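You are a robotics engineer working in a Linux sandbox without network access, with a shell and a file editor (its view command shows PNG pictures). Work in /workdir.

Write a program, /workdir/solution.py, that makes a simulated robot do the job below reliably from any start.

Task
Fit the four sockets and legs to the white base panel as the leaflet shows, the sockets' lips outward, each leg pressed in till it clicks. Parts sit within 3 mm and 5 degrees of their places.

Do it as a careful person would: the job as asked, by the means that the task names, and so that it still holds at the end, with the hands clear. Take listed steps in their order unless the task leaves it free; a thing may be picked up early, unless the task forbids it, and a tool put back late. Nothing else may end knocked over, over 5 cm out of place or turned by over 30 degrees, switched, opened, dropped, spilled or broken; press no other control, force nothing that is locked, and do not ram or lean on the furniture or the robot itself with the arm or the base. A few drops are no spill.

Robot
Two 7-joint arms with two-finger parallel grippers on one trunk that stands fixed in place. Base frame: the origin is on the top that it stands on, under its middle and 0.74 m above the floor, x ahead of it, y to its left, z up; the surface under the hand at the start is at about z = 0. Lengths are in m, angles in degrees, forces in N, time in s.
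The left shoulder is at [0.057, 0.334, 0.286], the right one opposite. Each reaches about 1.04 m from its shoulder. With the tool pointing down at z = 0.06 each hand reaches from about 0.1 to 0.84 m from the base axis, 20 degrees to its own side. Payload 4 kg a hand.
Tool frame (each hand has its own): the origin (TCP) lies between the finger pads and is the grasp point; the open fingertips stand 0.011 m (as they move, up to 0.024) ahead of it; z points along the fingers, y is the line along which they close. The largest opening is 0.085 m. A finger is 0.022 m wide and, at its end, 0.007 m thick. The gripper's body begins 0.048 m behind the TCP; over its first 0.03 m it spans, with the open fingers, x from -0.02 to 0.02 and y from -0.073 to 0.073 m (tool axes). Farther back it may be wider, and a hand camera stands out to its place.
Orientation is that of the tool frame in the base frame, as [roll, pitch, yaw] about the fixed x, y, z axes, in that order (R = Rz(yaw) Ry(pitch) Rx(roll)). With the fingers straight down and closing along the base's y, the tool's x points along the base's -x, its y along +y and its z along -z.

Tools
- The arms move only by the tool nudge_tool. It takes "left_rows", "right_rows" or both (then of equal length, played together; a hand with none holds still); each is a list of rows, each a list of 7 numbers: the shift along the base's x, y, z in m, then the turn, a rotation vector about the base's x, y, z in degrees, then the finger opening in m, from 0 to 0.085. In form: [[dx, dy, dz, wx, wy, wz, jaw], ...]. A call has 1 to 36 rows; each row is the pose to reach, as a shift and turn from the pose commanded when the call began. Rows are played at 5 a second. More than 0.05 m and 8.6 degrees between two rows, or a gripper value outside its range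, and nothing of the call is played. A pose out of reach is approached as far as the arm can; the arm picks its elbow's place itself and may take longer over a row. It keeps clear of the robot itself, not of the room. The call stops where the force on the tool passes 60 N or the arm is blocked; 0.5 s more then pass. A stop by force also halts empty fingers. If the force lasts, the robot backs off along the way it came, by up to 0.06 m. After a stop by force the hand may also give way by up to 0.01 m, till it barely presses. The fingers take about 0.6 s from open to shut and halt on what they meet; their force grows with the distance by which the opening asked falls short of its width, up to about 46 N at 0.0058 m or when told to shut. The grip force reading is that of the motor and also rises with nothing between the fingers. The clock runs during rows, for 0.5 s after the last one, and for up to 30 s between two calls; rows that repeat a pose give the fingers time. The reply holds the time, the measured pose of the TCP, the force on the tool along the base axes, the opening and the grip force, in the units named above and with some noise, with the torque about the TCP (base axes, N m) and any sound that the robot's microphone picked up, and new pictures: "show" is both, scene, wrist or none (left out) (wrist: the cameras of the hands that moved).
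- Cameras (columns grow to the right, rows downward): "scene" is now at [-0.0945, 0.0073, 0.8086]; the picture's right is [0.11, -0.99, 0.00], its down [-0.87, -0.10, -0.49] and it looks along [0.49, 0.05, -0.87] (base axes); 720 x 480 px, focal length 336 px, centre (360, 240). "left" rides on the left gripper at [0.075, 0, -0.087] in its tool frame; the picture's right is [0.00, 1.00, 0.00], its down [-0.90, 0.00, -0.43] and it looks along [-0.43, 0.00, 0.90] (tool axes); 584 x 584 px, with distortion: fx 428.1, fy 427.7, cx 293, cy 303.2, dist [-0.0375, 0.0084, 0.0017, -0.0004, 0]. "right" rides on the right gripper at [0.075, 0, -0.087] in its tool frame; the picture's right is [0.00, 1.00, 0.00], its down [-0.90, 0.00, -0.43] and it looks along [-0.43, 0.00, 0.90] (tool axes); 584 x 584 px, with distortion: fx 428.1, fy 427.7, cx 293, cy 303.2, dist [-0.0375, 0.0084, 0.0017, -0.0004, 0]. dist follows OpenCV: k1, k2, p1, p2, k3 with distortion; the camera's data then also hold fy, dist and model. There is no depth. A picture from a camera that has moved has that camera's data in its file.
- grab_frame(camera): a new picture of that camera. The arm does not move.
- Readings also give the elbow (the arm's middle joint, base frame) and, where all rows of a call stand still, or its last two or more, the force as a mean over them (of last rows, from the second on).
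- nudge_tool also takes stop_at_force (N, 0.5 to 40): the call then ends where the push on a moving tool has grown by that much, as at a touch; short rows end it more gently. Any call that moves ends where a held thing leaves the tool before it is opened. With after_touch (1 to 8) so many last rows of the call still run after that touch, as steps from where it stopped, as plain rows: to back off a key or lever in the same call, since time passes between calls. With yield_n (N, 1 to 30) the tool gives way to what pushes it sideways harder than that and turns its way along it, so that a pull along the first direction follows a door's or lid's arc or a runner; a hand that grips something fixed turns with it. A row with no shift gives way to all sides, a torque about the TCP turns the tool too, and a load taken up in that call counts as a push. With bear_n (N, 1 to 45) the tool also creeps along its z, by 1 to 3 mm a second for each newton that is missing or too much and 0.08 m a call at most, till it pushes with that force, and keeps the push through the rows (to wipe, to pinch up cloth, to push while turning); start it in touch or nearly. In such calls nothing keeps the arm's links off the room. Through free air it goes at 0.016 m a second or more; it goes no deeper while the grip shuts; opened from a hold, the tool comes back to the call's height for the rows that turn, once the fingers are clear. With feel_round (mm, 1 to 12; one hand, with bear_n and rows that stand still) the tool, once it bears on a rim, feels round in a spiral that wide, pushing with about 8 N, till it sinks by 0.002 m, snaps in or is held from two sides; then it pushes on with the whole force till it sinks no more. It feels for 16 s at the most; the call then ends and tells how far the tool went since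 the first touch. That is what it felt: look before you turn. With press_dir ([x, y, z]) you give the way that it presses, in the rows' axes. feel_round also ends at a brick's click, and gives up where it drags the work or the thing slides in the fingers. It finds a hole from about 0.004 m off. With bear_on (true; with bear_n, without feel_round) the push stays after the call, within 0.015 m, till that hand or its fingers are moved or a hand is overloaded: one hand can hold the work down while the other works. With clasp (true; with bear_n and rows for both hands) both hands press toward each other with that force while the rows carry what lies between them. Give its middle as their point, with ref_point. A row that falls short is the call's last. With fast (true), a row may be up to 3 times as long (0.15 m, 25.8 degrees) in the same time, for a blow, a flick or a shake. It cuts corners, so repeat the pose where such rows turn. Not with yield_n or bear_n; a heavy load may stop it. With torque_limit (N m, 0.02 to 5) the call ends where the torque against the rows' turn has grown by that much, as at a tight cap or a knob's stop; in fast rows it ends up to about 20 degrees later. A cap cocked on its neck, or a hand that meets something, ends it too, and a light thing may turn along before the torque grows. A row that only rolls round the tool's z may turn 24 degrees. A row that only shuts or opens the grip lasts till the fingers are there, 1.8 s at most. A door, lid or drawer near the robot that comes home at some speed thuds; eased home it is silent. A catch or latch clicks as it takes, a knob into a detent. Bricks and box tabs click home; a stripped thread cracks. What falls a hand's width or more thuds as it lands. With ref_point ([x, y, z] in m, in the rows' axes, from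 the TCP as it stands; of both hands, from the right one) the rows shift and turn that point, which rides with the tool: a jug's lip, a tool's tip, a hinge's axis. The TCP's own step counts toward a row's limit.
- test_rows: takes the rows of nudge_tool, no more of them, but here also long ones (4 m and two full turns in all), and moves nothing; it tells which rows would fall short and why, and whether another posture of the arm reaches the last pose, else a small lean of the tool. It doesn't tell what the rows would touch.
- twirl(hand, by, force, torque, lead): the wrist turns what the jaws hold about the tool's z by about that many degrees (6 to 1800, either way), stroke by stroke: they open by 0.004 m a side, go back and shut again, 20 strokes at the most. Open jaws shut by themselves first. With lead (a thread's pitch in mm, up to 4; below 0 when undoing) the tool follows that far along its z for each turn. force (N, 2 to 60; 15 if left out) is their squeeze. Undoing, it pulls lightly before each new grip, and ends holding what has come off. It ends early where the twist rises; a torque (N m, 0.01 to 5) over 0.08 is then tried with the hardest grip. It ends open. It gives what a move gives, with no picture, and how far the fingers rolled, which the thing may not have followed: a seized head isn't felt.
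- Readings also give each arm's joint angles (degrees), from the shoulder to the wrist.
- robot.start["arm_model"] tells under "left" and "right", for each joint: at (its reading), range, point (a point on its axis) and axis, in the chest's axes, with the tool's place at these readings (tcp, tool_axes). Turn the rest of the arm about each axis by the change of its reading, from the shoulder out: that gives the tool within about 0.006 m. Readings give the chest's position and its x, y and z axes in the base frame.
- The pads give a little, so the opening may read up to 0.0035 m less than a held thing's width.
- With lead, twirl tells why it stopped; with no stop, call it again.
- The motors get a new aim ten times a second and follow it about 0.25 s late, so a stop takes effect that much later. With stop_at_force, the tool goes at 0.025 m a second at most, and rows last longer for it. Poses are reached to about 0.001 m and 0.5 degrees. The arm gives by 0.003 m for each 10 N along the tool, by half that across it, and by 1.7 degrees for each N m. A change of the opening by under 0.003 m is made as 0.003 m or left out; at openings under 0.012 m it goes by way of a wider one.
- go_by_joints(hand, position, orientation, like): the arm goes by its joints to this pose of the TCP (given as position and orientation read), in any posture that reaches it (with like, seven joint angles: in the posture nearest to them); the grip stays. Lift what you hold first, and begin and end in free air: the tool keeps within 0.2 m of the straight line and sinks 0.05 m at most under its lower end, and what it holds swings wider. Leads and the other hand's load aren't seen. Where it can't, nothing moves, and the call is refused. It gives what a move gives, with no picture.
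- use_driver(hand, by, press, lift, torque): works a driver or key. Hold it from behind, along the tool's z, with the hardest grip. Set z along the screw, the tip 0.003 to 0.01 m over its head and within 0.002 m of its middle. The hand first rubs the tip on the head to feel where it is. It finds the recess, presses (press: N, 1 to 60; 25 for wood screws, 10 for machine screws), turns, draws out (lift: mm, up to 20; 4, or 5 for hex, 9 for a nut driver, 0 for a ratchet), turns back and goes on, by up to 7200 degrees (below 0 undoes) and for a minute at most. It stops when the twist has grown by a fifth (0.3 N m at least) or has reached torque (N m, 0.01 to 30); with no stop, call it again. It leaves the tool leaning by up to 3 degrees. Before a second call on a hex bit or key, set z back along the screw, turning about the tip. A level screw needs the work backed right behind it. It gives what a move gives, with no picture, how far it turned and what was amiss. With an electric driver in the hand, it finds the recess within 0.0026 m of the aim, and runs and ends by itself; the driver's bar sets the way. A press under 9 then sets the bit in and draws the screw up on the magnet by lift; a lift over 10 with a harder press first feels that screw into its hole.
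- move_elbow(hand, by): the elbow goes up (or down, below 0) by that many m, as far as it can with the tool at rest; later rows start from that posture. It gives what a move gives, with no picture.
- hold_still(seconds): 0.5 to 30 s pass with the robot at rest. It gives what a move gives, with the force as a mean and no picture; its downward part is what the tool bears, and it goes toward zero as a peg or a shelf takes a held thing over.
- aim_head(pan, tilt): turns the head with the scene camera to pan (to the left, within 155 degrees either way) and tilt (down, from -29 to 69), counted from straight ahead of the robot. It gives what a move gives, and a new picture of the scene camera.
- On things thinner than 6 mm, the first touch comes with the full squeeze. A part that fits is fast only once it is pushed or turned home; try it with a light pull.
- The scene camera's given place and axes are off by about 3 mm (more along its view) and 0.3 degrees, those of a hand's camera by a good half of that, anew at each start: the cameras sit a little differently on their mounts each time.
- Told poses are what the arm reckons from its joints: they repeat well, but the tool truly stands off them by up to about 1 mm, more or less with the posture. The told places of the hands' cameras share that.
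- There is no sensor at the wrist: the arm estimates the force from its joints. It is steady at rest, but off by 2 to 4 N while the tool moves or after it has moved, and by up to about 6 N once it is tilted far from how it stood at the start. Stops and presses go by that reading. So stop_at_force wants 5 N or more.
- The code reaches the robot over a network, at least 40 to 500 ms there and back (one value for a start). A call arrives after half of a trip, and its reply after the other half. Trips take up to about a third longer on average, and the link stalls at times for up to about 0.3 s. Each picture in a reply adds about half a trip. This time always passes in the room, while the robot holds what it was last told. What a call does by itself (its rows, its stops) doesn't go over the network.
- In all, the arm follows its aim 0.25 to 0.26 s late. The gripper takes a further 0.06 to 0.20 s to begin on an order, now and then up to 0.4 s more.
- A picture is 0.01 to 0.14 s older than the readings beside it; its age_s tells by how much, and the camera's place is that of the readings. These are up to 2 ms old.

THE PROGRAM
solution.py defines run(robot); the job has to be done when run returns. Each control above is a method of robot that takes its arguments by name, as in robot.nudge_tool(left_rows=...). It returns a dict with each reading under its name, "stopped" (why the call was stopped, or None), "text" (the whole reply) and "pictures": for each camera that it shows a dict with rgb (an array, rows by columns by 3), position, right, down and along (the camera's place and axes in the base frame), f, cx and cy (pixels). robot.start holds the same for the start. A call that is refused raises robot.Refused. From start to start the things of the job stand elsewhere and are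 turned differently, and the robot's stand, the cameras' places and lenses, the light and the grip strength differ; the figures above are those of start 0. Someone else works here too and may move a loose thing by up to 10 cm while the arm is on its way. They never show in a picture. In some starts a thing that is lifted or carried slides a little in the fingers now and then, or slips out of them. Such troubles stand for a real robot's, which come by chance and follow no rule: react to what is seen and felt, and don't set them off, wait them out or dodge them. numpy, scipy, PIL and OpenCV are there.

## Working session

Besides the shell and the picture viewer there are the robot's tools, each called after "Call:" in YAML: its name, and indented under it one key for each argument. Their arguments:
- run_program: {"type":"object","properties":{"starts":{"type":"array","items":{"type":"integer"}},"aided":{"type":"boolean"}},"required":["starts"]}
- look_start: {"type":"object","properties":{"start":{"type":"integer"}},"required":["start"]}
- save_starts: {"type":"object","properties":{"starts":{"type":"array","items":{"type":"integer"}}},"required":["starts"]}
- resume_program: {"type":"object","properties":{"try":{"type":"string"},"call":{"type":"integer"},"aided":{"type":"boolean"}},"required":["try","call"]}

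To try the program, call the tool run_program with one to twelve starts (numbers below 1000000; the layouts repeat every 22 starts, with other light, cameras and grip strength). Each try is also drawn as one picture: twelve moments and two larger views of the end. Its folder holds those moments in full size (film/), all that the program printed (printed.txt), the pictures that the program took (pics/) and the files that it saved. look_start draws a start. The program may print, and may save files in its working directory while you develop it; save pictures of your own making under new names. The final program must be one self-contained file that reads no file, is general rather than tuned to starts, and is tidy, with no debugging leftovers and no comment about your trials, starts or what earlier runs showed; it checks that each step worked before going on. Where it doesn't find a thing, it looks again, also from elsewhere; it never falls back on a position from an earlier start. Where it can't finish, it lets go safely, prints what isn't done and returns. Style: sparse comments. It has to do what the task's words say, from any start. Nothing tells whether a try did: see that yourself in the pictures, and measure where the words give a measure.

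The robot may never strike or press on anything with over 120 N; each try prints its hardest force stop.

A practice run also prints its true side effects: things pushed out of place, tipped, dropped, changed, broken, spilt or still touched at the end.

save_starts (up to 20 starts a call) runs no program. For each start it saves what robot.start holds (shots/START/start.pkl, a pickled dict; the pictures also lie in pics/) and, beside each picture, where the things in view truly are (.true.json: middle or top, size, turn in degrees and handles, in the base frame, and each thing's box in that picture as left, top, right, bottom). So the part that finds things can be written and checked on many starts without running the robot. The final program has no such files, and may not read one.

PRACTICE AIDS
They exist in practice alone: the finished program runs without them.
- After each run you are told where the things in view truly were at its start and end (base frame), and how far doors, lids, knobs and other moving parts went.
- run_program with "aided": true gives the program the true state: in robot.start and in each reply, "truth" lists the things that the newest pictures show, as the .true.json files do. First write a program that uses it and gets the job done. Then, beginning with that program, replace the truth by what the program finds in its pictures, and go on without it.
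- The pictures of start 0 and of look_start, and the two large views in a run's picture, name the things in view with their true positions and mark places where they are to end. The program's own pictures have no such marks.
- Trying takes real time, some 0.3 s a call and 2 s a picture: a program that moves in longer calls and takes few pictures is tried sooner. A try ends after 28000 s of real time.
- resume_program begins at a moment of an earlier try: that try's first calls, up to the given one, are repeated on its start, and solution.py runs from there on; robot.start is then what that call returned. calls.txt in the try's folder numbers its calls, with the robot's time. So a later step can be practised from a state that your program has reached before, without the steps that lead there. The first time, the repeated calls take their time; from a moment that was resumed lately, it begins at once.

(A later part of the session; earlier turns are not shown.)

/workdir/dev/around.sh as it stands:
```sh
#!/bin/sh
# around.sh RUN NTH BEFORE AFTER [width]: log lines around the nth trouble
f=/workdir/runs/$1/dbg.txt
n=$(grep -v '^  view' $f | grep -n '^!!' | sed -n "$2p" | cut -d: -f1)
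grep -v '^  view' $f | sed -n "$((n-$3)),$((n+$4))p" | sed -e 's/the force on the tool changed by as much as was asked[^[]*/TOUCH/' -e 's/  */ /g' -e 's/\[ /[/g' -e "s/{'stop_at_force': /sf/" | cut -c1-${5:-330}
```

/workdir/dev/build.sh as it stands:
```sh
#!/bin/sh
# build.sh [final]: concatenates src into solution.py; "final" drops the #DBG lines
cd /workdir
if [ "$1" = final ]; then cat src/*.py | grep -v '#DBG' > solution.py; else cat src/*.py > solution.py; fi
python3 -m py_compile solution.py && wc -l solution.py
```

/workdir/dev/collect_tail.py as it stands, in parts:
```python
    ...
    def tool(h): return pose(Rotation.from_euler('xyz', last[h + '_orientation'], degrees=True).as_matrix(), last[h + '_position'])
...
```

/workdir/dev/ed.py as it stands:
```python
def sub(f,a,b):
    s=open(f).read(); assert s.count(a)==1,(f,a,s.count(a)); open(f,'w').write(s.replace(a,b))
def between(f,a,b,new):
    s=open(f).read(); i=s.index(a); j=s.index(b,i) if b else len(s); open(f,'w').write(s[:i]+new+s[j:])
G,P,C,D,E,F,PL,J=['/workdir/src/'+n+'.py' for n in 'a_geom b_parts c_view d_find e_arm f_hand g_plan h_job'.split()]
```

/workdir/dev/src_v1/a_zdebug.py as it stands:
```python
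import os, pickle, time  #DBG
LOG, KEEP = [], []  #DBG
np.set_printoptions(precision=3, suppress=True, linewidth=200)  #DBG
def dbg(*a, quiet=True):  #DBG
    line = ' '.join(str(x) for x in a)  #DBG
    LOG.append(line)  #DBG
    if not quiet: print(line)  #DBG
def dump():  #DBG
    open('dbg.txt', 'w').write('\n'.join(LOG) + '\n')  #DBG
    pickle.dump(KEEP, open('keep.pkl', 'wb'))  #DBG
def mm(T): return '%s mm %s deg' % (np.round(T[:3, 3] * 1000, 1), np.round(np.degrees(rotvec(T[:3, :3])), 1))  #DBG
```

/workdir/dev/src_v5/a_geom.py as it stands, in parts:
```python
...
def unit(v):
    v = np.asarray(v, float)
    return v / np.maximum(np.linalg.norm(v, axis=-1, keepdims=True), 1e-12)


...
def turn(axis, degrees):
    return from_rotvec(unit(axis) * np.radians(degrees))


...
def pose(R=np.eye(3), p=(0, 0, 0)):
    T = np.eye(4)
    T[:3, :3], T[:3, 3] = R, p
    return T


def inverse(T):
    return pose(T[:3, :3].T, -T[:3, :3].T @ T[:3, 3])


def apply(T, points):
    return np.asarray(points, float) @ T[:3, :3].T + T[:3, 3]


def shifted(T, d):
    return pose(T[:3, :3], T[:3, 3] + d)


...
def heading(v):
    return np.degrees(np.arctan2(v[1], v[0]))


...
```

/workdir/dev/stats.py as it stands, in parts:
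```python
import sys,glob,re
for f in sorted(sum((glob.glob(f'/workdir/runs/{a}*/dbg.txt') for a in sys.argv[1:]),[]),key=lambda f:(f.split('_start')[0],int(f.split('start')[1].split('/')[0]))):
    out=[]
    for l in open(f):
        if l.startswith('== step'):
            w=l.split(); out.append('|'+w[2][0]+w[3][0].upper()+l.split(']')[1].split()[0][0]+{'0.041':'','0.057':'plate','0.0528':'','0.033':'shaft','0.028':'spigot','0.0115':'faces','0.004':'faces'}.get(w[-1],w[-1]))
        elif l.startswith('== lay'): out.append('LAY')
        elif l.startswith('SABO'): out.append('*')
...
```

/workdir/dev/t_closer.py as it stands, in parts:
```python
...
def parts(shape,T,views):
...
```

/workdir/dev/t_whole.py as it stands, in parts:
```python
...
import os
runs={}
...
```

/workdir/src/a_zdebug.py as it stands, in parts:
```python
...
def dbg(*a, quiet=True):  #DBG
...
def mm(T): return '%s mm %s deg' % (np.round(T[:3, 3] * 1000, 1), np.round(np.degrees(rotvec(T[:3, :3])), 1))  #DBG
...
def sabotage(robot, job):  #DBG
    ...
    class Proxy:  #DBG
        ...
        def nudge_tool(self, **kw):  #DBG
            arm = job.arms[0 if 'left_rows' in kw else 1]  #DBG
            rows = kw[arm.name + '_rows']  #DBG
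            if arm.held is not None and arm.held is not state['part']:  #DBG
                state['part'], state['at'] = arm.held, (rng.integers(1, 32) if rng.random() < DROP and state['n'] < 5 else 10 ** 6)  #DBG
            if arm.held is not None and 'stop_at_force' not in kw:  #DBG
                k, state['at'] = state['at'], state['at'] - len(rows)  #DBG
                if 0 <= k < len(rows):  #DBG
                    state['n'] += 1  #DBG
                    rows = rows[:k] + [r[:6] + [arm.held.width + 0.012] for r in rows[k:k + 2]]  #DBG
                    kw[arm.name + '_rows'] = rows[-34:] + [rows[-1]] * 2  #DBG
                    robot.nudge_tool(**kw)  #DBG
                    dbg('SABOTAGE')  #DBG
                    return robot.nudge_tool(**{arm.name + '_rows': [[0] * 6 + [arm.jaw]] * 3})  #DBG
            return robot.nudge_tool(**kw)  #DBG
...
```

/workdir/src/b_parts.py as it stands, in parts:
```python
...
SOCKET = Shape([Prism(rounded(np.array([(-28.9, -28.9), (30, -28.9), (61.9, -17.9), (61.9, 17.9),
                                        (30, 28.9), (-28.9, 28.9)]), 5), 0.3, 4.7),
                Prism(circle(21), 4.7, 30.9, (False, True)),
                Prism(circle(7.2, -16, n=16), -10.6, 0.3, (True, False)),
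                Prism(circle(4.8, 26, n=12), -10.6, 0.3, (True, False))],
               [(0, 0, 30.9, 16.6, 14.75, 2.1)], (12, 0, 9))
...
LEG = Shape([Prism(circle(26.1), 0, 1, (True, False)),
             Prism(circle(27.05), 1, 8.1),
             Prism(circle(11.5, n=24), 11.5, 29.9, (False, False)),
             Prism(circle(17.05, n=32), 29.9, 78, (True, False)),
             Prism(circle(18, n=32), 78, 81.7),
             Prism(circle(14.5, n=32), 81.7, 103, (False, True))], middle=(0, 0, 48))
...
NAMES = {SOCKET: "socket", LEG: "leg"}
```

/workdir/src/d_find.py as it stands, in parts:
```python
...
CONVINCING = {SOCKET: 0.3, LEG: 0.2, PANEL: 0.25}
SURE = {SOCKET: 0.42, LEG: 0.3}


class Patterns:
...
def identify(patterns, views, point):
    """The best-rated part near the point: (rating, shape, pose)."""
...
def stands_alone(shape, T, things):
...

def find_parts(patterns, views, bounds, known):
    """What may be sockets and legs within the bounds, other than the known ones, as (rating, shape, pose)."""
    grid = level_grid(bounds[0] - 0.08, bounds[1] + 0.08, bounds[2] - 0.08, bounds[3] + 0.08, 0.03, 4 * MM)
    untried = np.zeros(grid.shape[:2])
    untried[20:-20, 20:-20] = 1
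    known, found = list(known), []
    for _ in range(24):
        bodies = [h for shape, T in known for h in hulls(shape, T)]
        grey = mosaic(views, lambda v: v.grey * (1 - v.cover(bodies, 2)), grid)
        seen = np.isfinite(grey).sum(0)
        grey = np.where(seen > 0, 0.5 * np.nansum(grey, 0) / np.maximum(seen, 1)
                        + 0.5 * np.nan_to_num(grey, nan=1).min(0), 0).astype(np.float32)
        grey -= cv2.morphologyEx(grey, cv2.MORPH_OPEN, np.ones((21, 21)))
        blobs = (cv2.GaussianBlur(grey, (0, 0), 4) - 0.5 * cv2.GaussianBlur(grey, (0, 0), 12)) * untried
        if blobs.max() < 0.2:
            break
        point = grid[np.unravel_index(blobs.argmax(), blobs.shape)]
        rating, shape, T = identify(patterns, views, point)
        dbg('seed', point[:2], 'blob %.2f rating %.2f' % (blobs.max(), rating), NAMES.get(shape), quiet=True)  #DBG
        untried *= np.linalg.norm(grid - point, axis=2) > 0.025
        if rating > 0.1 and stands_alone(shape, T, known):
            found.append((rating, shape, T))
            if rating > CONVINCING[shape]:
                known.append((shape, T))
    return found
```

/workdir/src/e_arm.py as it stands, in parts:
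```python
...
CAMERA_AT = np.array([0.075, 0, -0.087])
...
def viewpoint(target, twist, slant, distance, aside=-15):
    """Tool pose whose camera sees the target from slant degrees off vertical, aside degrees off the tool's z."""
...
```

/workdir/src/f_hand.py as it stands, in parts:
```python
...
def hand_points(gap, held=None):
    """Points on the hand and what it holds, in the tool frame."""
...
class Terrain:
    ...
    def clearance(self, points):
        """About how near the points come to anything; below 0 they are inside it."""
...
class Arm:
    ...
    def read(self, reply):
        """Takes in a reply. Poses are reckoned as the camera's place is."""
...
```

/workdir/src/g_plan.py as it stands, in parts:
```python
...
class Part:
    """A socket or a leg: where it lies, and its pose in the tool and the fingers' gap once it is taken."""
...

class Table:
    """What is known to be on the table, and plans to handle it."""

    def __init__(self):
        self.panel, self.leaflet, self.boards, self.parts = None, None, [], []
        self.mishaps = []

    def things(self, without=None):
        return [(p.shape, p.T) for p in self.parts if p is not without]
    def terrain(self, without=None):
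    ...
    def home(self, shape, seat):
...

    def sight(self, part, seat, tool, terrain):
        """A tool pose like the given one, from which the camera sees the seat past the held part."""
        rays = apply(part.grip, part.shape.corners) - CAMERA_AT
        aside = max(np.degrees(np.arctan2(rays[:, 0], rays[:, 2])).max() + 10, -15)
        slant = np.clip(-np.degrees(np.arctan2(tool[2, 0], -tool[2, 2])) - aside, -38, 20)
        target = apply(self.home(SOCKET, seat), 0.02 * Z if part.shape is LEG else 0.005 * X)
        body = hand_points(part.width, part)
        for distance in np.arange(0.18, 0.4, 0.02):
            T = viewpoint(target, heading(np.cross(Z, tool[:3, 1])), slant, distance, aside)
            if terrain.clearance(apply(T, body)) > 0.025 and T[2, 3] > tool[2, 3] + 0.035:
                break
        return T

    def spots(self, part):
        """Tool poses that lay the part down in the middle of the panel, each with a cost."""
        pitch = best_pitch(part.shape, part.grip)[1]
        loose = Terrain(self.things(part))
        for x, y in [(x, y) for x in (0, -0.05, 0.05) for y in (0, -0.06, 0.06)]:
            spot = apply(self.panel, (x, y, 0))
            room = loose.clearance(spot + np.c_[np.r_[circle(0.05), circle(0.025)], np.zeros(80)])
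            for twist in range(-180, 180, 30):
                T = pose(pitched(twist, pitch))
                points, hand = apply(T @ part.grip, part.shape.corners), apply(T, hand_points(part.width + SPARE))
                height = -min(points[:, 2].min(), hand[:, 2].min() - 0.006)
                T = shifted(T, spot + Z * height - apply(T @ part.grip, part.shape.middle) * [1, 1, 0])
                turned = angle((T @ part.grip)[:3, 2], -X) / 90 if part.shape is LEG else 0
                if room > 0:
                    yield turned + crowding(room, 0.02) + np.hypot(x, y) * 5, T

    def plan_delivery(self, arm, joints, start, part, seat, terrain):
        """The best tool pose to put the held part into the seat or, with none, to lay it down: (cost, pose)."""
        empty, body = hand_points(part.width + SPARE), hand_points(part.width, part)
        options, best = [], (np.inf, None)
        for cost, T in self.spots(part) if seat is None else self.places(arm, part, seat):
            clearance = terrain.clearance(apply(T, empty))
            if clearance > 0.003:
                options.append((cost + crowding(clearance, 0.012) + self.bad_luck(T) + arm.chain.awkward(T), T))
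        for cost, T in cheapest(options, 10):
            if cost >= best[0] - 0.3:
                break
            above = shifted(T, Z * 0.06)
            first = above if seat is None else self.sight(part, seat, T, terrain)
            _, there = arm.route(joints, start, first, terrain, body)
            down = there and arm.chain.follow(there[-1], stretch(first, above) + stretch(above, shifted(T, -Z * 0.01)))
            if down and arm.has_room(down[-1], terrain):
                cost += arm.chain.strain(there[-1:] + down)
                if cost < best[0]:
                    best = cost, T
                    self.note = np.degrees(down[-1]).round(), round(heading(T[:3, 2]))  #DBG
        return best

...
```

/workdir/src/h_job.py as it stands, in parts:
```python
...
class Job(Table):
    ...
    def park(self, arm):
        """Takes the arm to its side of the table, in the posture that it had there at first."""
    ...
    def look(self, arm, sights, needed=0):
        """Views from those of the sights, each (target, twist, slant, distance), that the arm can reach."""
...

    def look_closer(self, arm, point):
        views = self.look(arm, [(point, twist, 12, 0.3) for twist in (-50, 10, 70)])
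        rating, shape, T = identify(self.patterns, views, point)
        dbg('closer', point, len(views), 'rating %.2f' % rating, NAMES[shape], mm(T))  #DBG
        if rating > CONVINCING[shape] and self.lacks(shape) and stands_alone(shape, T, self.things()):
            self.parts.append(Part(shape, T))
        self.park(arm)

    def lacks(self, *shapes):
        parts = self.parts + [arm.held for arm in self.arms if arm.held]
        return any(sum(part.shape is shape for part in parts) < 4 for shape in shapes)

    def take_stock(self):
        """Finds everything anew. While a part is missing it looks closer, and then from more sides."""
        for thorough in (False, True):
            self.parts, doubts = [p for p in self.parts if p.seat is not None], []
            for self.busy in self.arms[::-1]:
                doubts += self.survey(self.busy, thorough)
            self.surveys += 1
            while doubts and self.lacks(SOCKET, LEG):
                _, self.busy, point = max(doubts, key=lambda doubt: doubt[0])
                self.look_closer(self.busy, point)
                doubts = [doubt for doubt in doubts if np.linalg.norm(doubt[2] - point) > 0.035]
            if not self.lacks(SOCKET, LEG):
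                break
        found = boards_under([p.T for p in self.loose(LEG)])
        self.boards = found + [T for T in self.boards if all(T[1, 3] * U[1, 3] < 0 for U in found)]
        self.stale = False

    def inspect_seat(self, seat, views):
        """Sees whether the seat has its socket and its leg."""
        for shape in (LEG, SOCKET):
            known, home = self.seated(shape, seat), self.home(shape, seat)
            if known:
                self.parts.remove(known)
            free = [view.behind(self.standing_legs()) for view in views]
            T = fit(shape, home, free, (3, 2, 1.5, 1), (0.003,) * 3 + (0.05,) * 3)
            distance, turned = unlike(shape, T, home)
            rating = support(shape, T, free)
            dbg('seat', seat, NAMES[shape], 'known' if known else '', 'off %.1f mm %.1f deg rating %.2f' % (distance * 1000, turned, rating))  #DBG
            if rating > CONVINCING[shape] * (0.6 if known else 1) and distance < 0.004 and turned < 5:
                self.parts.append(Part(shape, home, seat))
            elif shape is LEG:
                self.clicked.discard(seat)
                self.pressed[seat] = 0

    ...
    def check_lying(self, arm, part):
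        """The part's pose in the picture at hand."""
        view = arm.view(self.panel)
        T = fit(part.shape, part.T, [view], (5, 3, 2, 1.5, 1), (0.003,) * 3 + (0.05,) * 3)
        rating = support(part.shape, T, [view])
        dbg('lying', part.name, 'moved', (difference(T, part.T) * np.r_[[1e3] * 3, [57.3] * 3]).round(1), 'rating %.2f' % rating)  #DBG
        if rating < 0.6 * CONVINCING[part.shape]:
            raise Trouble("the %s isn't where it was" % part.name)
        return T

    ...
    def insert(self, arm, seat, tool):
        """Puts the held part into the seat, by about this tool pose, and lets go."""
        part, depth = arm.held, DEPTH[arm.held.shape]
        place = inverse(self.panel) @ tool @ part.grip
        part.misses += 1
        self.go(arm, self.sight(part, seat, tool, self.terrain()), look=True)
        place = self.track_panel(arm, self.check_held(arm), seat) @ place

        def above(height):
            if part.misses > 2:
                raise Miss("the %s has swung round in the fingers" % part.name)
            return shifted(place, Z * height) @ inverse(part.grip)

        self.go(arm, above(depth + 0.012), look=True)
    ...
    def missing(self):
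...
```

```bash
cd /workdir && python3 - <<'E'
exec(open('/workdir/dev/ed.py').read())
sub(D,'SURE = {SOCKET: 0.42, LEG: 0.3}\n','SURE = {SOCKET: 0.42, LEG: 0.3}\nFAINT = {SOCKET: 0.18, LEG: 0.12}\n')
sub(D,'if rating > 0.1 and stands_alone(shape, T, known):','if rating > 0.06 and stands_alone(shape, T, known):')
between(J,'    def look_closer(self, arm, point):','    def lacks','''    def look_closer(self, arm, point):
        views = self.look(arm, [(point, twist, 12, 0.3) for twist in (-50, 10, 70)])
        self.park(arm)
        rating, shape, T = identify(self.patterns, views, point)  #DBG
        dbg('closer', point, len(views), 'rating %.2f' % rating, NAMES[shape], mm(T))  #DBG
        return rating, shape, T  #DBG
        return identify(self.patterns, views, point)

    def admit(self, finds, least):
        """Takes the best of the finds for the parts that are missing."""
        for rating, shape, T in sorted(finds, key=lambda find: -find[0]):
            if rating > least[shape] and self.lacks(shape) and stands_alone(shape, T, self.things()):
                self.parts.append(Part(shape, T))

''')
sub(J,'''            self.parts, doubts = [p for p in self.parts if p.seat is not None], []
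''','''            self.parts, doubts, finds = [p for p in self.parts if p.seat is not None], [], []
''')
sub(J,'''                self.look_closer(self.busy, point)
                doubts = [doubt for doubt in doubts if np.linalg.norm(doubt[2] - point) > 0.035]
''','''                finds.append(self.look_closer(self.busy, point))
                self.admit(finds, CONVINCING)
                doubts = [doubt for doubt in doubts if np.linalg.norm(doubt[2] - point) > 0.035]
            self.admit(finds, FAINT)
''')
sub(J,'''            if rating > CONVINCING[shape] * (0.6 if known else 1) and distance < 0.004 and turned < 5:''','''            if rating > (FAINT if known else CONVINCING)[shape] and distance < 0.004 and turned < 5:''')
sub(J,'if rating < 0.6 * CONVINCING[part.shape]:','if rating < FAINT[part.shape]:')
E
grep -h '^seat' runs/02[356]*/dbg.txt | python3 -c "
import sys,collections,numpy as np
d=collections.defaultdict(list)
for l in sys.stdin:
    w=l.split(); d[w[2],'known' in l].append((float(w[-1]),float(l.split('off')[1].split()[0]),float(l.split('mm')[1].split()[0])))
for k,v in d.items():
    v=np.array(v); print(k,len(v),'rating',np.sort(v[:,0])[[0,1,2,3,-4,-3,-2,-1]],'off',v[:,1].max(),v[:,2].max())
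"; grep -h '^lying' runs/02[356]*/dbg.txt | awk '{print $2,$NF}' | sort -k1,1 -k2,2n | awk '{n[$1]++; if(n[$1]<=8) a[$1]=a[$1]" "$2} END{for(k in a)print k,n[k],a[k]}';  grep -h '^held' runs/02[356]*/dbg.txt | sed 's/held \(\w*\).*ratings \[ *\([0-9.]*\).*/\1 \2/' | sort -k1,1 -k2,2n | awk '{n[$1]++; if(n[$1]<=8) a[$1]=a[$1]" "$2} END{for(k in a)print "held",k,n[k],a[k]}'; grep -h '^panel moved' runs/02[356]*/dbg.txt | awk '{print $NF}' | sort -n | head -8 | tr '\n' ' '; grep -h '^mount' runs/02[356]*/dbg.txt | sed 's/.*support \[//;s/\]//' | tr ' ' '\n' | grep . | sort -n | head -8 | tr '\n' ' '
```

```text
('leg', False) 227 rating [0.   0.   0.   0.   0.08 0.08 0.09 0.09] off 3.6 3.3
('socket', False) 148 rating [0.   0.   0.   0.   0.02 0.02 0.02 0.03] off 2.4 2.4
('leg', True) 205 rating [0.27 0.28 0.29 0.29 0.41 0.41 0.41 0.42] off 2.3 1.2
('socket', True) 284 rating [0.33 0.34 0.35 0.35 0.56 0.56 0.57 0.58] off 2.5 3.3
socket 403  0.00 0.02 0.04 0.37 0.45 0.46 0.48 0.48
leg 415  0.21 0.21 0.23 0.24 0.24 0.24 0.25 0.25
held socket 517  0.32 0.42 0.43 0.43 0.43 0.44 0.44 0.44
held leg 521  0.31 0.31 0.32 0.32 0.32 0.33 0.33 0.33
0.29 0.33 0.34 0.35 0.35 0.35 0.36 0.37 0.588 0.59 0.598 0.598 0.599 0.604 0.609 0.614 
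```

```bash
cd /workdir && sed -i 's/^DROP, TUMBLE, ODD, GIVEUP = .*/DROP, TUMBLE, ODD, GIVEUP = 0.7, 0.0, 0.0, 0  #DBG/' src/a_zdebug.py && sed -i "s/rng.random() < DROP and state\['n'\] < 5/rng.random() < DROP * (1 if arm.held.shape is LEG else .25) and state['n'] < 5/" src/a_zdebug.py && dev/build.sh
```

```text
1707 solution.py
```

Call:
run_program:
  starts: [1027,1049,1050,1029,1030,1031,1032,1033]

```text
start 1027: the program ran to its end; ended at 927 s after 328 calls; force stops 0; side effects: none; picture: runs/027_start1027/film.png
truly, at the start (base frame, m): cabinet base panel middle [0.444, -0.025, 0.009], turned 89.0 degrees; leg socket middle [0.372, -0.409, 0.035], turned 179.0 degrees; leg socket middle [0.39, -0.243, 0.026], turned 147.0 degrees; leg socket middle [0.384, 0.191, 0.027], turned -131.0 degrees; leg socket middle [0.399, 0.403, 0.03], turned -37.0 degrees; plinth leg middle [0.524, -0.411, 0.041], turned 89.0 degrees; plinth leg middle [0.525, -0.321, 0.041], turned 89.0 degrees; plinth leg middle [0.532, 0.269, 0.041], turned 89.0 degrees; plinth leg middle [0.533, 0.359, 0.041], turned 89.0 degrees; leg parts board middle [0.462, 0.315, 0.02], turned 89.0 degrees; leg parts board middle [0.455, -0.365, 0.02], turned 89.0 degrees; leg leaflet middle [0.181, 0.022, 0.133], turned 89.0 degrees
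truly, at the end (base frame, m): cabinet base panel middle [0.444, -0.025, 0.009], turned 89.0 degrees; leg socket middle [0.527, -0.192, 0.028], turned -91.0 degrees; leg socket middle [0.357, -0.19, 0.028], turned -91.0 degrees; leg socket middle [0.361, 0.142, 0.028], turned 89.0 degrees; leg socket middle [0.531, 0.141, 0.028], turned 89.0 degrees; plinth leg middle [0.527, -0.175, 0.079], turned 21.0 degrees; plinth leg middle [0.357, -0.174, 0.079], turned 162.0 degrees; plinth leg middle [0.531, 0.124, 0.079], turned 23.0 degrees; plinth leg middle [0.36, 0.126, 0.079], turned -13.0 degrees; leg parts board middle [0.455, -0.365, 0.02], turned 89.0 degrees; leg parts board middle [0.462, 0.315, 0.02], turned 89.0 degrees
Trouble: the socket left the fingers
Trouble: the socket left the fingers
Trouble: the socket left the fingers
Trouble: the leg left the fingers
Trouble: the leg left the fingers
Trouble: the leg left the fingers
Trouble: the leg left the fingers
Done: four sockets and four legs are in.

start 1049: the program ran to its end; ended at 1105 s after 351 calls; force stops 0; side effects: none; picture: runs/027_start1049/film.png
truly, at the start (base frame, m): cabinet base panel middle [0.444, -0.025, 0.009], turned 89.0 degrees; leg socket middle [0.372, -0.409, 0.035], turned 179.0 degrees; leg socket middle [0.389, -0.244, 0.026], turned 147.0 degrees; leg socket middle [0.384, 0.19, 0.027], turned -131.0 degrees; leg socket middle [0.399, 0.403, 0.03], turned -37.0 degrees; plinth leg middle [0.524, -0.411, 0.041], turned 89.0 degrees; plinth leg middle [0.525, -0.321, 0.041], turned 89.0 degrees; plinth leg middle [0.532, 0.269, 0.041], turned 89.0 degrees; plinth leg middle [0.533, 0.359, 0.041], turned 89.0 degrees; leg parts board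 middle [0.463, 0.315, 0.02], turned 89.0 degrees; leg parts board middle [0.455, -0.365, 0.02], turned 89.0 degrees; leg leaflet middle [0.181, 0.022, 0.133], turned 89.0 degrees
truly, at the end (base frame, m): cabinet base panel middle [0.444, -0.025, 0.009], turned 89.0 degrees; leg socket middle [0.527, -0.192, 0.028], turned -91.0 degrees; leg socket middle [0.357, -0.19, 0.028], turned -91.0 degrees; leg socket middle [0.361, 0.142, 0.028], turned 90.0 degrees; leg socket middle [0.53, 0.141, 0.028], turned 89.0 degrees; plinth leg middle [0.357, -0.174, 0.079], turned -169.0 degrees; plinth leg middle [0.527, -0.176, 0.079], turned 155.0 degrees; plinth leg middle [0.361, 0.126, 0.079], turned 128.0 degrees; plinth leg middle [0.53, 0.124, 0.079], turned 11.0 degrees; leg parts board middle [0.455, -0.365, 0.02], turned 89.0 degrees; leg parts board middle [0.462, 0.316, 0.02], turned 89.0 degrees
Trouble: the socket left the fingers
Trouble: the socket isn't where it was
Trouble: the leg left the fingers
Trouble: the leg left the fingers
Trouble: the leg left the fingers
Trouble: the leg left the fingers
Trouble: the leg left the fingers
Done: four sockets and four legs are in.

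start 1050: the program ran to its end; ended at 929 s after 300 calls; force stops 0; side effects: none; picture: runs/027_start1050/film.png
truly, at the start (base frame, m): cabinet base panel middle [0.574, -0.019, 0.009], turned 89.0 degrees; leg socket middle [0.592, -0.518, 0.021], turned -49.0 degrees; leg socket middle [0.483, -0.396, 0.035], turned -136.0 degrees; leg socket middle [0.542, 0.21, 0.025], turned 153.0 degrees; leg socket middle [0.431, 0.273, 0.021], turned -93.0 degrees; plinth leg middle [0.613, -0.422, 0.041], turned 79.0 degrees; plinth leg middle [0.63, -0.333, 0.041], turned 79.0 degrees; plinth leg middle [0.665, 0.275, 0.041], turned 89.0 degrees; plinth leg middle [0.666, 0.365, 0.041], turned 89.0 degrees; leg parts board middle [0.553, -0.365, 0.02], turned 79.0 degrees; leg leaflet middle [0.247, -0.017, 0.133], turned 100.0 degrees; leg parts board middle [0.596, 0.321, 0.02], turned 89.0 degrees
truly, at the end (base frame, m): cabinet base panel middle [0.574, -0.019, 0.009], turned 89.0 degrees; leg socket middle [0.656, -0.187, 0.028], turned -91.0 degrees; leg socket middle [0.486, -0.184, 0.028], turned -91.0 degrees; leg socket middle [0.492, 0.149, 0.028], turned 89.0 degrees; leg socket middle [0.662, 0.146, 0.028], turned 89.0 degrees; plinth leg middle [0.656, -0.17, 0.079], turned 77.0 degrees; plinth leg middle [0.486, -0.167, 0.079], turned -137.0 degrees; plinth leg middle [0.662, 0.129, 0.079], turned 11.0 degrees; plinth leg middle [0.492, 0.133, 0.079], turned -13.0 degrees; leg parts board middle [0.553, -0.365, 0.02], turned 79.0 degrees; leg parts board middle [0.596, 0.321, 0.02], turned 89.0 degrees
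Trouble: the socket left the fingers
Trouble: the leg left the fingers
Trouble: the leg left the fingers
Trouble: the leg left the fingers
Trouble: the leg left the fingers
Trouble: the leg left the fingers
Done: four sockets and four legs are in.

start 1029: the program ran to its end; ended at 1938 s after 565 calls; force stops 0; side effects: lg leg3 on the floor; picture: runs/027_start1029/film.png
truly, at the start (base frame, m): cabinet base panel middle [0.485, -0.006, 0.009], turned 91.0 degrees; leg socket middle [0.296, -0.449, 0.021], turned 101.0 degrees; leg socket middle [0.355, -0.274, 0.025], turned 140.0 degrees; leg socket middle [0.481, 0.491, 0.021], turned 88.0 degrees; leg socket middle [0.465, 0.223, 0.021], turned 3.0 degrees; plinth leg middle [0.532, -0.412, 0.041], turned 92.0 degrees; plinth leg middle [0.528, -0.322, 0.041], turned 92.0 degrees; plinth leg middle [0.55, 0.295, 0.041], turned 90.0 degrees; plinth leg middle [0.55, 0.385, 0.041], turned 90.0 degrees; leg parts board middle [0.46, -0.37, 0.02], turned 92.0 degrees; leg parts board middle [0.48, 0.34, 0.02], turned 90.0 degrees; leg leaflet middle [0.165, 0.025, 0.133], turned 91.0 degrees
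truly, at the end (base frame, m): cabinet base panel middle [0.485, -0.006, 0.009], turned 91.0 degrees; leg socket middle [0.572, -0.171, 0.028], turned -89.0 degrees; leg socket middle [0.402, -0.173, 0.028], turned -89.0 degrees; leg socket middle [0.568, 0.162, 0.028], turned 90.0 degrees; leg socket middle [0.398, 0.16, 0.028], turned 91.0 degrees; plinth leg middle [0.402, -0.157, 0.079], turned 164.0 degrees; plinth leg middle [0.572, -0.155, 0.079], turned -178.0 degrees; plinth leg middle [0.398, 0.143, 0.079], turned 180.0 degrees; leg parts board middle [0.46, -0.37, 0.02], turned 92.0 degrees; leg parts board middle [0.48, 0.34, 0.02], turned 90.0 degrees
Trouble: the leg left the fingers
Trouble: the leg left the fingers
Trouble: the leg left the fingers
Trouble: the leg left the fingers
Trouble: the leg left the fingers
Trouble: the right arm stopped: out of reach
Trouble: found no leg that can be taken
Trouble: the right arm stopped: out of reach
Trouble: found no leg that can be taken
Trouble: found no leg that can be taken
Not done: the far left leg, the click of the far left leg

start 1030: the program ran to its end; ended at 1435 s after 408 calls; force stops 0; side effects: lg leg1 on the floor; picture: runs/027_start1030/film.png
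truly, at the start (base frame, m): cabinet base panel middle [0.465, 0.0, 0.009], turned 90.0 degrees; leg socket middle [0.331, -0.428, 0.021], turned -72.0 degrees; leg socket middle [0.333, -0.278, 0.021], turned 92.0 degrees; leg socket middle [0.356, 0.241, 0.021], turned 175.0 degrees; leg socket middle [0.304, 0.369, 0.021], turned -115.0 degrees; plinth leg middle [0.568, -0.403, 0.041], turned 89.0 degrees; plinth leg middle [0.57, -0.313, 0.041], turned 89.0 degrees; plinth leg middle [0.55, 0.295, 0.041], turned 90.0 degrees; plinth leg middle [0.55, 0.385, 0.041], turned 90.0 degrees; leg parts board middle [0.48, 0.34, 0.02], turned 90.0 degrees; leg parts board middle [0.499, -0.357, 0.02], turned 89.0 degrees; leg leaflet middle [0.177, -0.012, 0.133], turned 93.0 degrees
truly, at the end (base frame, m): cabinet base panel middle [0.465, 0.0, 0.009], turned 90.0 degrees; leg socket middle [0.38, -0.167, 0.028], turned -90.0 degrees; leg socket middle [0.55, -0.166, 0.028], turned -90.0 degrees; leg socket middle [0.38, 0.166, 0.028], turned 90.0 degrees; leg socket middle [0.55, 0.166, 0.028], turned 90.0 degrees; plinth leg middle [0.55, -0.15, 0.079], turned 168.0 degrees; plinth leg middle [1.318, -0.26, -0.718], turned 76.0 degrees; plinth leg middle [0.55, 0.15, 0.079], turned 24.0 degrees; plinth leg middle [0.17, 0.343, 0.021], turned -138.0 degrees; leg parts board middle [0.499, -0.357, 0.02], turned 89.0 degrees; leg parts board middle [0.48, 0.34, 0.02], turned 90.0 degrees
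Trouble: the socket left the fingers
Trouble: the leg left the fingers
Trouble: the leg left the fingers
Trouble: the leg left the fingers
Trouble: the leg left the fingers
Trouble: found no leg that can be taken
Trouble: found no leg that can be taken
Trouble: found no leg that can be taken
Not done: the near left leg, the near right leg, the click of the near left leg, the click of the near right leg

start 1031: the program ran to its end; ended at 809 s after 285 calls; force stops 0; side effects: none; picture: runs/027_start1031/film.png
truly, at the start (base frame, m): cabinet base panel middle [0.474, -0.025, 0.009], turned 94.0 degrees; leg socket middle [0.434, -0.359, 0.035], turned -84.0 degrees; leg socket middle [0.515, -0.245, 0.021], turned 6.0 degrees; leg socket middle [0.404, 0.21, 0.032], turned -53.0 degrees; leg socket middle [0.387, 0.455, 0.021], turned 115.0 degrees; plinth leg middle [0.583, -0.403, 0.041], turned 94.0 degrees; plinth leg middle [0.578, -0.314, 0.041], turned 94.0 degrees; plinth leg middle [0.539, 0.275, 0.041], turned 94.0 degrees; plinth leg middle [0.533, 0.365, 0.041], turned 94.0 degrees; leg parts board middle [0.511, -0.363, 0.02], turned 94.0 degrees; leg parts board middle [0.467, 0.316, 0.02], turned 94.0 degrees; leg leaflet middle [0.178, 0.009, 0.133], turned 93.0 degrees
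truly, at the end (base frame, m): cabinet base panel middle [0.474, -0.025, 0.009], turned 94.0 degrees; leg socket middle [0.4, -0.197, 0.028], turned -86.0 degrees; leg socket middle [0.57, -0.186, 0.028], turned -86.0 degrees; leg socket middle [0.378, 0.136, 0.028], turned 94.0 degrees; leg socket middle [0.548, 0.147, 0.028], turned 94.0 degrees; plinth leg middle [0.399, -0.18, 0.079], turned 172.0 degrees; plinth leg middle [0.568, -0.169, 0.079], turned 172.0 degrees; plinth leg middle [0.549, 0.13, 0.079], turned -172.0 degrees; plinth leg middle [0.379, 0.119, 0.079], turned -73.0 degrees; leg parts board middle [0.511, -0.363, 0.02], turned 94.0 degrees; leg parts board middle [0.467, 0.316, 0.02], turned 94.0 degrees
Trouble: the leg left the fingers
Trouble: the leg left the fingers
Trouble: the leg left the fingers
Trouble: the leg left the fingers
Trouble: the leg left the fingers
Done: four sockets and four legs are in.

start 1032: the program ran to its end; ended at 807 s after 278 calls; force stops 0; side effects: none; picture: runs/027_start1032/film.png
truly, at the start (base frame, m): cabinet base panel middle [0.465, 0.0, 0.009], turned 90.0 degrees; leg socket middle [0.364, -0.498, 0.021], turned 118.0 degrees; leg socket middle [0.413, -0.289, 0.031], turned -89.0 degrees; leg socket middle [0.407, 0.224, 0.025], turned 19.0 degrees; leg socket middle [0.527, 0.477, 0.021], turned 135.0 degrees; plinth leg middle [0.571, -0.401, 0.041], turned 98.0 degrees; plinth leg middle [0.559, -0.312, 0.041], turned 98.0 degrees; plinth leg middle [0.55, 0.295, 0.041], turned 90.0 degrees; plinth leg middle [0.55, 0.385, 0.041], turned 90.0 degrees; leg parts board middle [0.48, 0.34, 0.02], turned 90.0 degrees; leg leaflet middle [0.173, 0.028, 0.133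], turned 92.0 degrees; leg parts board middle [0.496, -0.366, 0.02], turned 98.0 degrees
truly, at the end (base frame, m): cabinet base panel middle [0.465, 0.0, 0.009], turned 90.0 degrees; leg socket middle [0.55, -0.167, 0.028], turned -90.0 degrees; leg socket middle [0.38, -0.166, 0.028], turned -90.0 degrees; leg socket middle [0.38, 0.166, 0.028], turned 90.0 degrees; leg socket middle [0.55, 0.166, 0.028], turned 90.0 degrees; plinth leg middle [0.55, -0.151, 0.079], turned 167.0 degrees; plinth leg middle [0.38, -0.15, 0.079], turned -68.0 degrees; plinth leg middle [0.55, 0.15, 0.079], turned -140.0 degrees; plinth leg middle [0.38, 0.15, 0.079], turned 1.0 degrees; leg parts board middle [0.496, -0.366, 0.02], turned 98.0 degrees; leg parts board middle [0.48, 0.34, 0.02], turned 90.0 degrees
Trouble: the leg left the fingers
Trouble: the leg left the fingers
Trouble: the leg left the fingers
Trouble: the leg left the fingers
Done: four sockets and four legs are in.

start 1033: the program ran to its end; ended at 658 s after 236 calls; force stops 0; side effects: none; picture: runs/027_start1033/film.png
truly, at the start (base frame, m): cabinet base panel middle [0.482, 0.022, 0.009], turned 88.0 degrees; leg socket middle [0.617, -0.197, 0.021], turned 24.0 degrees; leg socket middle [0.397, -0.239, 0.021], turned 175.0 degrees; leg socket middle [0.65, 0.181, 0.021], turned -92.0 degrees; leg socket middle [0.335, 0.408, 0.031], turned -30.0 degrees; plinth leg middle [0.551, -0.399, 0.041], turned 92.0 degrees; plinth leg middle [0.548, -0.309, 0.041], turned 92.0 degrees; plinth leg middle [0.55, 0.295, 0.041], turned 90.0 degrees; plinth leg middle [0.55, 0.385, 0.041], turned 90.0 degrees; leg leaflet middle [0.173, -0.009, 0.133], turned 92.0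 degrees; leg parts board middle [0.48, 0.34, 0.02], turned 90.0 degrees; leg parts board middle [0.48, -0.356, 0.02], turned 92.0 degrees
truly, at the end (base frame, m): cabinet base panel middle [0.482, 0.022, 0.009], turned 88.0 degrees; leg socket middle [0.561, -0.147, 0.028], turned -92.0 degrees; leg socket middle [0.391, -0.142, 0.028], turned -92.0 degrees; leg socket middle [0.572, 0.185, 0.028], turned 88.0 degrees; leg socket middle [0.402, 0.191, 0.028], turned 88.0 degrees; plinth leg middle [0.392, -0.125, 0.079], turned 178.0 degrees; plinth leg middle [0.562, -0.131, 0.079], turned 154.0 degrees; plinth leg middle [0.401, 0.174, 0.079], turned -92.0 degrees; plinth leg middle [0.571, 0.169, 0.079], turned 9.0 degrees; leg parts board middle [0.48, -0.356, 0.02], turned 92.0 degrees; leg parts board middle [0.48, 0.34, 0.02], turned 90.0 degrees
Trouble: the leg left the fingers
Trouble: the leg left the fingers
Trouble: the leg left the fingers
Done: four sockets and four legs are in.
```

```bash
cd /workdir; python3 dev/stats.py 027 | cut -c1-420 | sed 's/ left the fingers//g; s/ that can be taken//g'; grep -c leant runs/027*/dbg.txt | grep -v ':0'; python3 dev/t_drops.py 026 | sed 's/array//; s/  */ /g'; dev/around.sh 027_start1029 6 2 0 420
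```

```text
027_start1027 |lS0 W ~18mm/11° !socket |rS2 * !socket |rS2 |lS0 |rS3 |lS1 !socket |lS1 |lL1 |rL3 * !leg |rL3 ~1mm/3° * !leg |rL3 * !leg |rL3 * !leg |rL3shaft |lL0 |rL2
027_start1029 |lS0 |rS2 |lS1 |rS3 |lL1 * !leg |lL0shaft |rL3 * !leg |rL3 * !leg |lL1 * !leg C0.00 C0.09 C0.00 C0.00 C0.00 C0.07 |rL2 * !leg C0.00 C0.00 C0.00 C0.08 C0.00 !right arm stopped: out of reach C0.00 C0.00 C0.00 |rL2shaft !no leg C0.00 C0.00 C0.00 C0.11 C0.00 C0.00 !right arm stopped: out of reach C0.00 C0.
027_start1030 |lS0 |lS1 |rS2 |rS3 * !socket |rS3 |lL1 * !leg |lL1shaft |lL0 * !leg |rL3 * !leg C0.00 |rL2 * !leg C0.00 C0.35 C0.00 |rL3 !no leg C0.00 C0.00 !no leg C0.00 !no leg C0.00 C0.00
027_start1031 |rS3 ~2mm/2° |lS0 ~1mm/3° |rS2 |lS1 |lL1 * !leg |lL1 * !leg |rL3 ~2mm/4° |lL1shaft ~4mm/2° ~7mm/0° |lL0 * !leg |lL0shaft * !leg |lL0shaft * !leg |lL0shaft |rL2
027_start1032 |lS0 |rS2 |lS1 |rS3 |lL1 * !leg |rL3 * !leg |rL3shaft * !leg |rL3shaft * !leg |rL2shaft |rL3 |lL0 |lLNfaces LAY |lL1shaft
027_start1033 |lS1 ~2mm/3° |rS3 |rS2 |lS0 ~1mm/3° |lL1 * !leg |lL1shaft * !leg |lL0shaft |rL3 |lL1 * !leg |lL1shaft ~2mm/0° |rL2
027_start1049 |lS0 ~1mm/4° * !socket |lS0 |rS2 |rS3 !socket isn't where it was |rS3 |lS1 |rL3 |lL1 * !leg |lL1shaft * !leg C0.20 C0.00 |lL1shaft ~3mm/1° * !leg C0.32 |lL1shaft * !leg C0.29 |lL1 |rL2 |lL0 !leg C0.19 C0.00 C0.00 C0.09 |lL0shaft
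027_start1050 |lS0 ~1mm/6° |rS2 |lS1 |rS3 !socket C0.53 |rS3 |lL1 |lL0 * !leg |lL0 * !leg |rL3 * !leg |rL3shaft |rL2 * !leg |lL0 ~0mm/2° ~2mm/0° |rLNspigot W ~7mm/4° LAY * !leg |rL2shaft
026_start1013 natural [0.419 0.323 0.171] (([0.444, 0.394, 0.043]), 'd 0.07')
026_start1015 natural [ 0.509 -0.368 0.149] (([ 0.462, -0.411, 0.03 ]), 'd 0.06')
026_start1015 natural [ 0.428 -0.424 0.138] (([ 0.508, -0.408, 0.029]), 'd 0.08')
026_start1017 natural [ 0.606 -0.315 0.108] (([ 0.567, -0.315, 0.04 ]), 'd 0.04')
026_start1020 natural [0.394 0.331 0.177] (([0.393, 0.265, 0.044]), 'd 0.07')
026_start1027 natural [0.374 0.189 0.186] (([0.308, 0.317, 0.028]), 'd 0.14')
026_start1027 natural [ 0.439 -0.361 0.171] None
026_start1027 natural [ 0.415 -0.012 0.15 ] (([0.429, 0.032, 0.039]), 'd 0.05')
027_start1027 forced [ 0.568 -0.323 0.114] None
027_start1027 forced [ 0.455 -0.332 0.178] (([ 0.412, -0.348, 0.04 ]), 'd 0.05')
027_start1027 forced [ 0.573 -0.41 0.122] None
027_start1027 forced [ 0.459 -0.349 0.188] (([ 0.607, -0.231, 0.022]), 'd 0.19')
027_start1029 forced [0.532 0.224 0.185] (([0.458, 0.224, 0.038]), 'd 0.07')
027_start1029 forced [ 0.579 -0.319 0.108] (([ 0.539, -0.32 , 0.04 ]), 'd 0.04')
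027_start1029 forced [ 0.568 -0.162 0.176] None
027_start1029 forced [0.51 0.313 0.175] None
027_start1029 forced [ 0.446 -0.348 0.173] (([ 0.464, -0.331, 0.034]), 'd 0.03')
027_start1030 forced [0.518 0.223 0.184] (([0.488, 0.297, 0.07 ]), 'd 0.08')
027_start1030 forced [0.379 0.309 0.162] (([0.166, 0.34 , 0.022]), 'd 0.21')
027_start1030 forced [ 0.622 -0.315 0.107] None
027_start1030 forced [ 0.584 -0.307 0.186] None
027_start1031 forced [0.538 0.28 0.139] None
027_start1031 forced [0.476 0.272 0.189] (([0.466, 0.29 , 0.07 ]), 'd 0.02')
027_start1031 forced [0.5 0.331 0.153] (([0.488, 0.371, 0.033]), 'd 0.04')
027_start1031 forced [0.436 0.318 0.12 ] (([0.429, 0.316, 0.042]), 'd 0.01')
027_start1031 forced [0.405 0.285 0.129] (([0.403, 0.196, 0.046]), 'd 0.09')
027_start1032 forced [0.542 0.295 0.132] (([0.536, 0.231, 0.022]), 'd 0.06')
027_start1032 forced [ 0.553 -0.306 0.139] (([ 0.525, -0.319, 0.043]), 'd 0.03')
027_start1032 forced [ 0.521 -0.32 0.114] (([ 0.513, -0.325, 0.033]), 'd 0.01')
027_start1032 forced [ 0.515 -0.317 0.154] (([ 0.448, -0.228, 0.03 ]), 'd 0.11')
027_start1033 forced [0.569 0.31 0.137] (([0.496, 0.253, 0.033]), 'd 0.09')
027_start1033 forced [0.507 0.315 0.126] (([0.464, 0.255, 0.037]), 'd 0.07')
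027_start1033 forced [0.506 0.326 0.189] (([0.502, 0.335, 0.069]), 'd 0.01')
027_start1049 forced [0.55 0.272 0.127] (([0.473, 0.291, 0.035]), 'd 0.08')
027_start1049 forced [0.474 0.289 0.107] None
027_start1049 forced [0.467 0.291 0.113] (([0.455, 0.29 , 0.038]), 'd 0.01')
027_start1049 forced [0.462 0.297 0.111] (([0.48 , 0.27 , 0.033]), 'd 0.03')
027_start1049 natural [0.501 0.307 0.108] None
027_start1050 forced [0.714 0.364 0.112] None
027_start1050 forced [0.692 0.356 0.119] (([0.659, 0.365, 0.042]), 'd 0.03')
027_start1050 forced [ 0.538 -0.296 0.18 ] (([ 0.573, -0.233, 0.036]), 'd 0.07')
027_start1050 forced [ 0.521 -0.337 0.181] (([ 0.592, -0.296, 0.028]), 'd 0.08')
027_start1050 forced [ 0.527 -0.031 0.204] (([ 0.472, -0.018, 0.039]), 'd 0.06')
closer [0.084 -0.341 0.022] 0 rating 0.00 socket [83.5 -340.8 22.3] mm [0. 0. 0.] deg
 r t905.3 n12 [0.166 -0.346 0.257] off [64.9 -29.6 14.3 -0.1 0.8 -9.6] F [-1.1 2.8 0. ] gap 0.0851 ["right hand out of reach, approached as far as the arm can: row 9 (row 9: the arm would meet the robot's body; short by 0.02 m and 3.0 degrees)"] q [15, -30, 13, 135, 5, 73, 36]
!! t905 the right arm stopped: out of reach
```

```bash
cd /workdir && cp -r src dev/src_v7
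python3 - <<'E'
exec(open('/workdir/dev/ed.py').read())
between(PL,'    def sight(self, part, seat, tool, terrain):','    def spots','''    def sight(self, part, seat, start, tool, terrain):
        """A stop on the way from the start to the tool pose, where the camera sees the seat past the held part."""
        if part.shape is LEG and abs((start @ part.grip)[2, 2]) < 0.7:
            stops = level_stops(part, tool)
        else:
            stops = stops_behind(part, tool, apply(self.home(SOCKET, seat), 0.02 * Z if part.shape is LEG else 0.005 * X))
        body = hand_points(part.width, part)
        return next((T for T in stops if terrain.clearance(apply(T, body)) > 0.025), stops[-1])

''')
sub(PL,'''class Table:''','''def level_stops(leg, tool):
    """Tool poses that hold a leg level over its place; it is carried so, as it rolls less if it falls."""
    upright, inward = tool @ leg.grip, unit(tool[:3, 2] * [1, 1, 0])
    level = pose(turn(np.cross(Z, inward), 90) @ upright[:3, :3], upright[:3, 3] * [1, 1, 0] - 0.025 * inward)
    return [shifted(level, Z * height) @ inverse(leg.grip) for height in np.arange(0.112, 0.22, 0.02)]


def stops_behind(part, tool, target):
    """Tool poses like the given one, drawn back so far that the held part doesn't hide the target."""
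    rays = apply(part.grip, part.shape.corners) - CAMERA_AT
    aside = max(np.degrees(np.arctan2(rays[:, 0], rays[:, 2])).max() + 10, -15)
    slant = np.clip(-np.degrees(np.arctan2(tool[2, 0], -tool[2, 2])) - aside, -38, 20)
    twist = heading(np.cross(Z, tool[:3, 1]))
    stops = [viewpoint(target, twist, slant, distance, aside) for distance in np.arange(0.18, 0.4, 0.02)]
    return [T for T in stops if T[2, 3] > tool[2, 3] + 0.035] or stops[-1:]


class Table:''')
sub(PL,'''            stops = stops_behind(part, tool, apply(self.home(SOCKET, seat), 0.02 * Z if part.shape is LEG else 0.005 * X))
''','''            mouth = 0.02 * Z if part.shape is LEG else 0.005 * X
            stops = stops_behind(part, tool, apply(self.home(SOCKET, seat), mouth))
''')
sub(PL,'self.sight(part, seat, T, terrain)','self.sight(part, seat, start, T, terrain)')
sub(J,'self.sight(part, seat, tool, self.terrain())','self.sight(part, seat, arm.aim, tool, self.terrain())')
E
sed -i 's/if run>=.015. and/if "015"<=run<"024" and/' dev/t_whole.py
(python3 dev/t_whole.py 0 > v/w0.txt 2>&1 & python3 dev/t_whole.py 1 > v/w1.txt 2>&1; wait); sort -n v/w0.txt v/w1.txt | awk -F'|' '{split($1,a," "); print a[1],$5,"|",$6,"|",$7,"|",$8}' | head -24
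```

```text
1  lL1 1.4 q2=83  |  rL3 1.0 q2=82  |  rL2 1.4 q2=70  |  lL0 2.1 q2=85 20s
2  lL1 1.1 q2=81  |  rL3 1.0 q2=84  |  rL2 1.5 q2=82  |  lL0 2.6 q2=86 20s
3  rL3 1.0 q2=83  |  lL1 1.0 q2=83  |  lL0 1.6 q2=85  |  rL2 1.5 q2=72 13s
4  lL1 2.0 q2=86  |  rL3 1.0 q2=83  |  rL2 1.4 q2=79  |  lL0 1.9 q2=82 12s
5  lL1 1.0 q2=83  |  rL3 1.0 q2=83  |  lL0 1.3 q2=78  |  rL2 1.8 q2=77 16s
6  rL3 2.0 q2=86  |  lL1 1.1 q2=79  |  rL2 1.8 q2=80  |  lL0 2.8 q2=87 16s
7  lL1 1.0 q2=83  |  rL3 1.0 q2=83  |  lL0 1.5 q2=81  |  rL2 1.6 q2=82 14s
8  lL1 1.8 q2=85  |  lL0 1.8 q2=84  |  rL3 2.7 q2=79  |  rL2 3.7 q2=87 22s
9  lL1 1.1 q2=84  |  rL3 1.2 q2=86  |  rL2 1.6 q2=85  |  lL0 2.2 q2=86 18s
10  lL1 1.0 q2=83  |  rL3 1.0 q2=83  |  lL0 1.6 q2=78  |  rL2 1.6 q2=74 16s
11  lL1 1.2 q2=86  |  rL3 1.0 q2=83  |  rL2 1.5 q2=77  |  lL0 2.3 q2=86 17s
12  lL1 1.0 q2=83  |  rL3 1.0 q2=82  |  lL0 1.3 q2=77  |  rL2 1.3 q2=74 14s
13  lL1 1.0 q2=82  |  rL3 1.0 q2=81  |  rL2 1.8 q2=76  |  lL0 1.4 q2=76 18s
14  lL1 1.6 q2=77  |  rL3 1.0 q2=83  |  rL2 1.3 q2=75  |  lL0 1.7 q2=60 14s
15  rL3 1.0 q2=83  |  lL1 1.0 q2=83  |  lL0 1.5 q2=78  |  rL2 1.5 q2=78 13s
16  rL3 2.7 q2=73  |  lL1 2.9 q2=79  |  rL2 2.5 q2=84  |  lL0 3.1 q2=85 19s
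17  lL1 1.0 q2=84  |  rL3 1.0 q2=83  |  rL2 1.3 q2=77  |  lL0 2.5 q2=86 17s
18  lL1 1.0 q2=83  |  rL3 1.8 q2=84  |  lL0 1.6 q2=79  |  rL2 2.4 q2=82 22s
19  lL1 1.1 q2=78  |  rL3 2.2 q2=85  |  rL2 2.4 q2=86  |  lL0 3.0 q2=88 18s
20  lL1 1.0 q2=85  |  rL3 1.1 q2=83  |  rL2 2.0 q2=82  |  lL0 2.6 q2=86 18s
21  lL1 1.3 q2=86  |  rL3 1.0 q2=83  |  lL0 1.5 q2=85  |  rL2 1.6 q2=75 16s
22  lL1 1.0 q2=84  |  rL3 1.0 q2=83  |  lL0 1.5 q2=83  |  rL2 2.0 q2=84 16s
508  lL1 1.1 q2=81  |  rL3 1.3 q2=86  |  rL2 1.9 q2=86  |  lL0 2.5 q2=86 18s
513  lL1 1.0 q2=83  |  rL3 1.0 q2=83  |  lL0 1.5 q2=78  |  rL2 1.6 q2=80 17s
```

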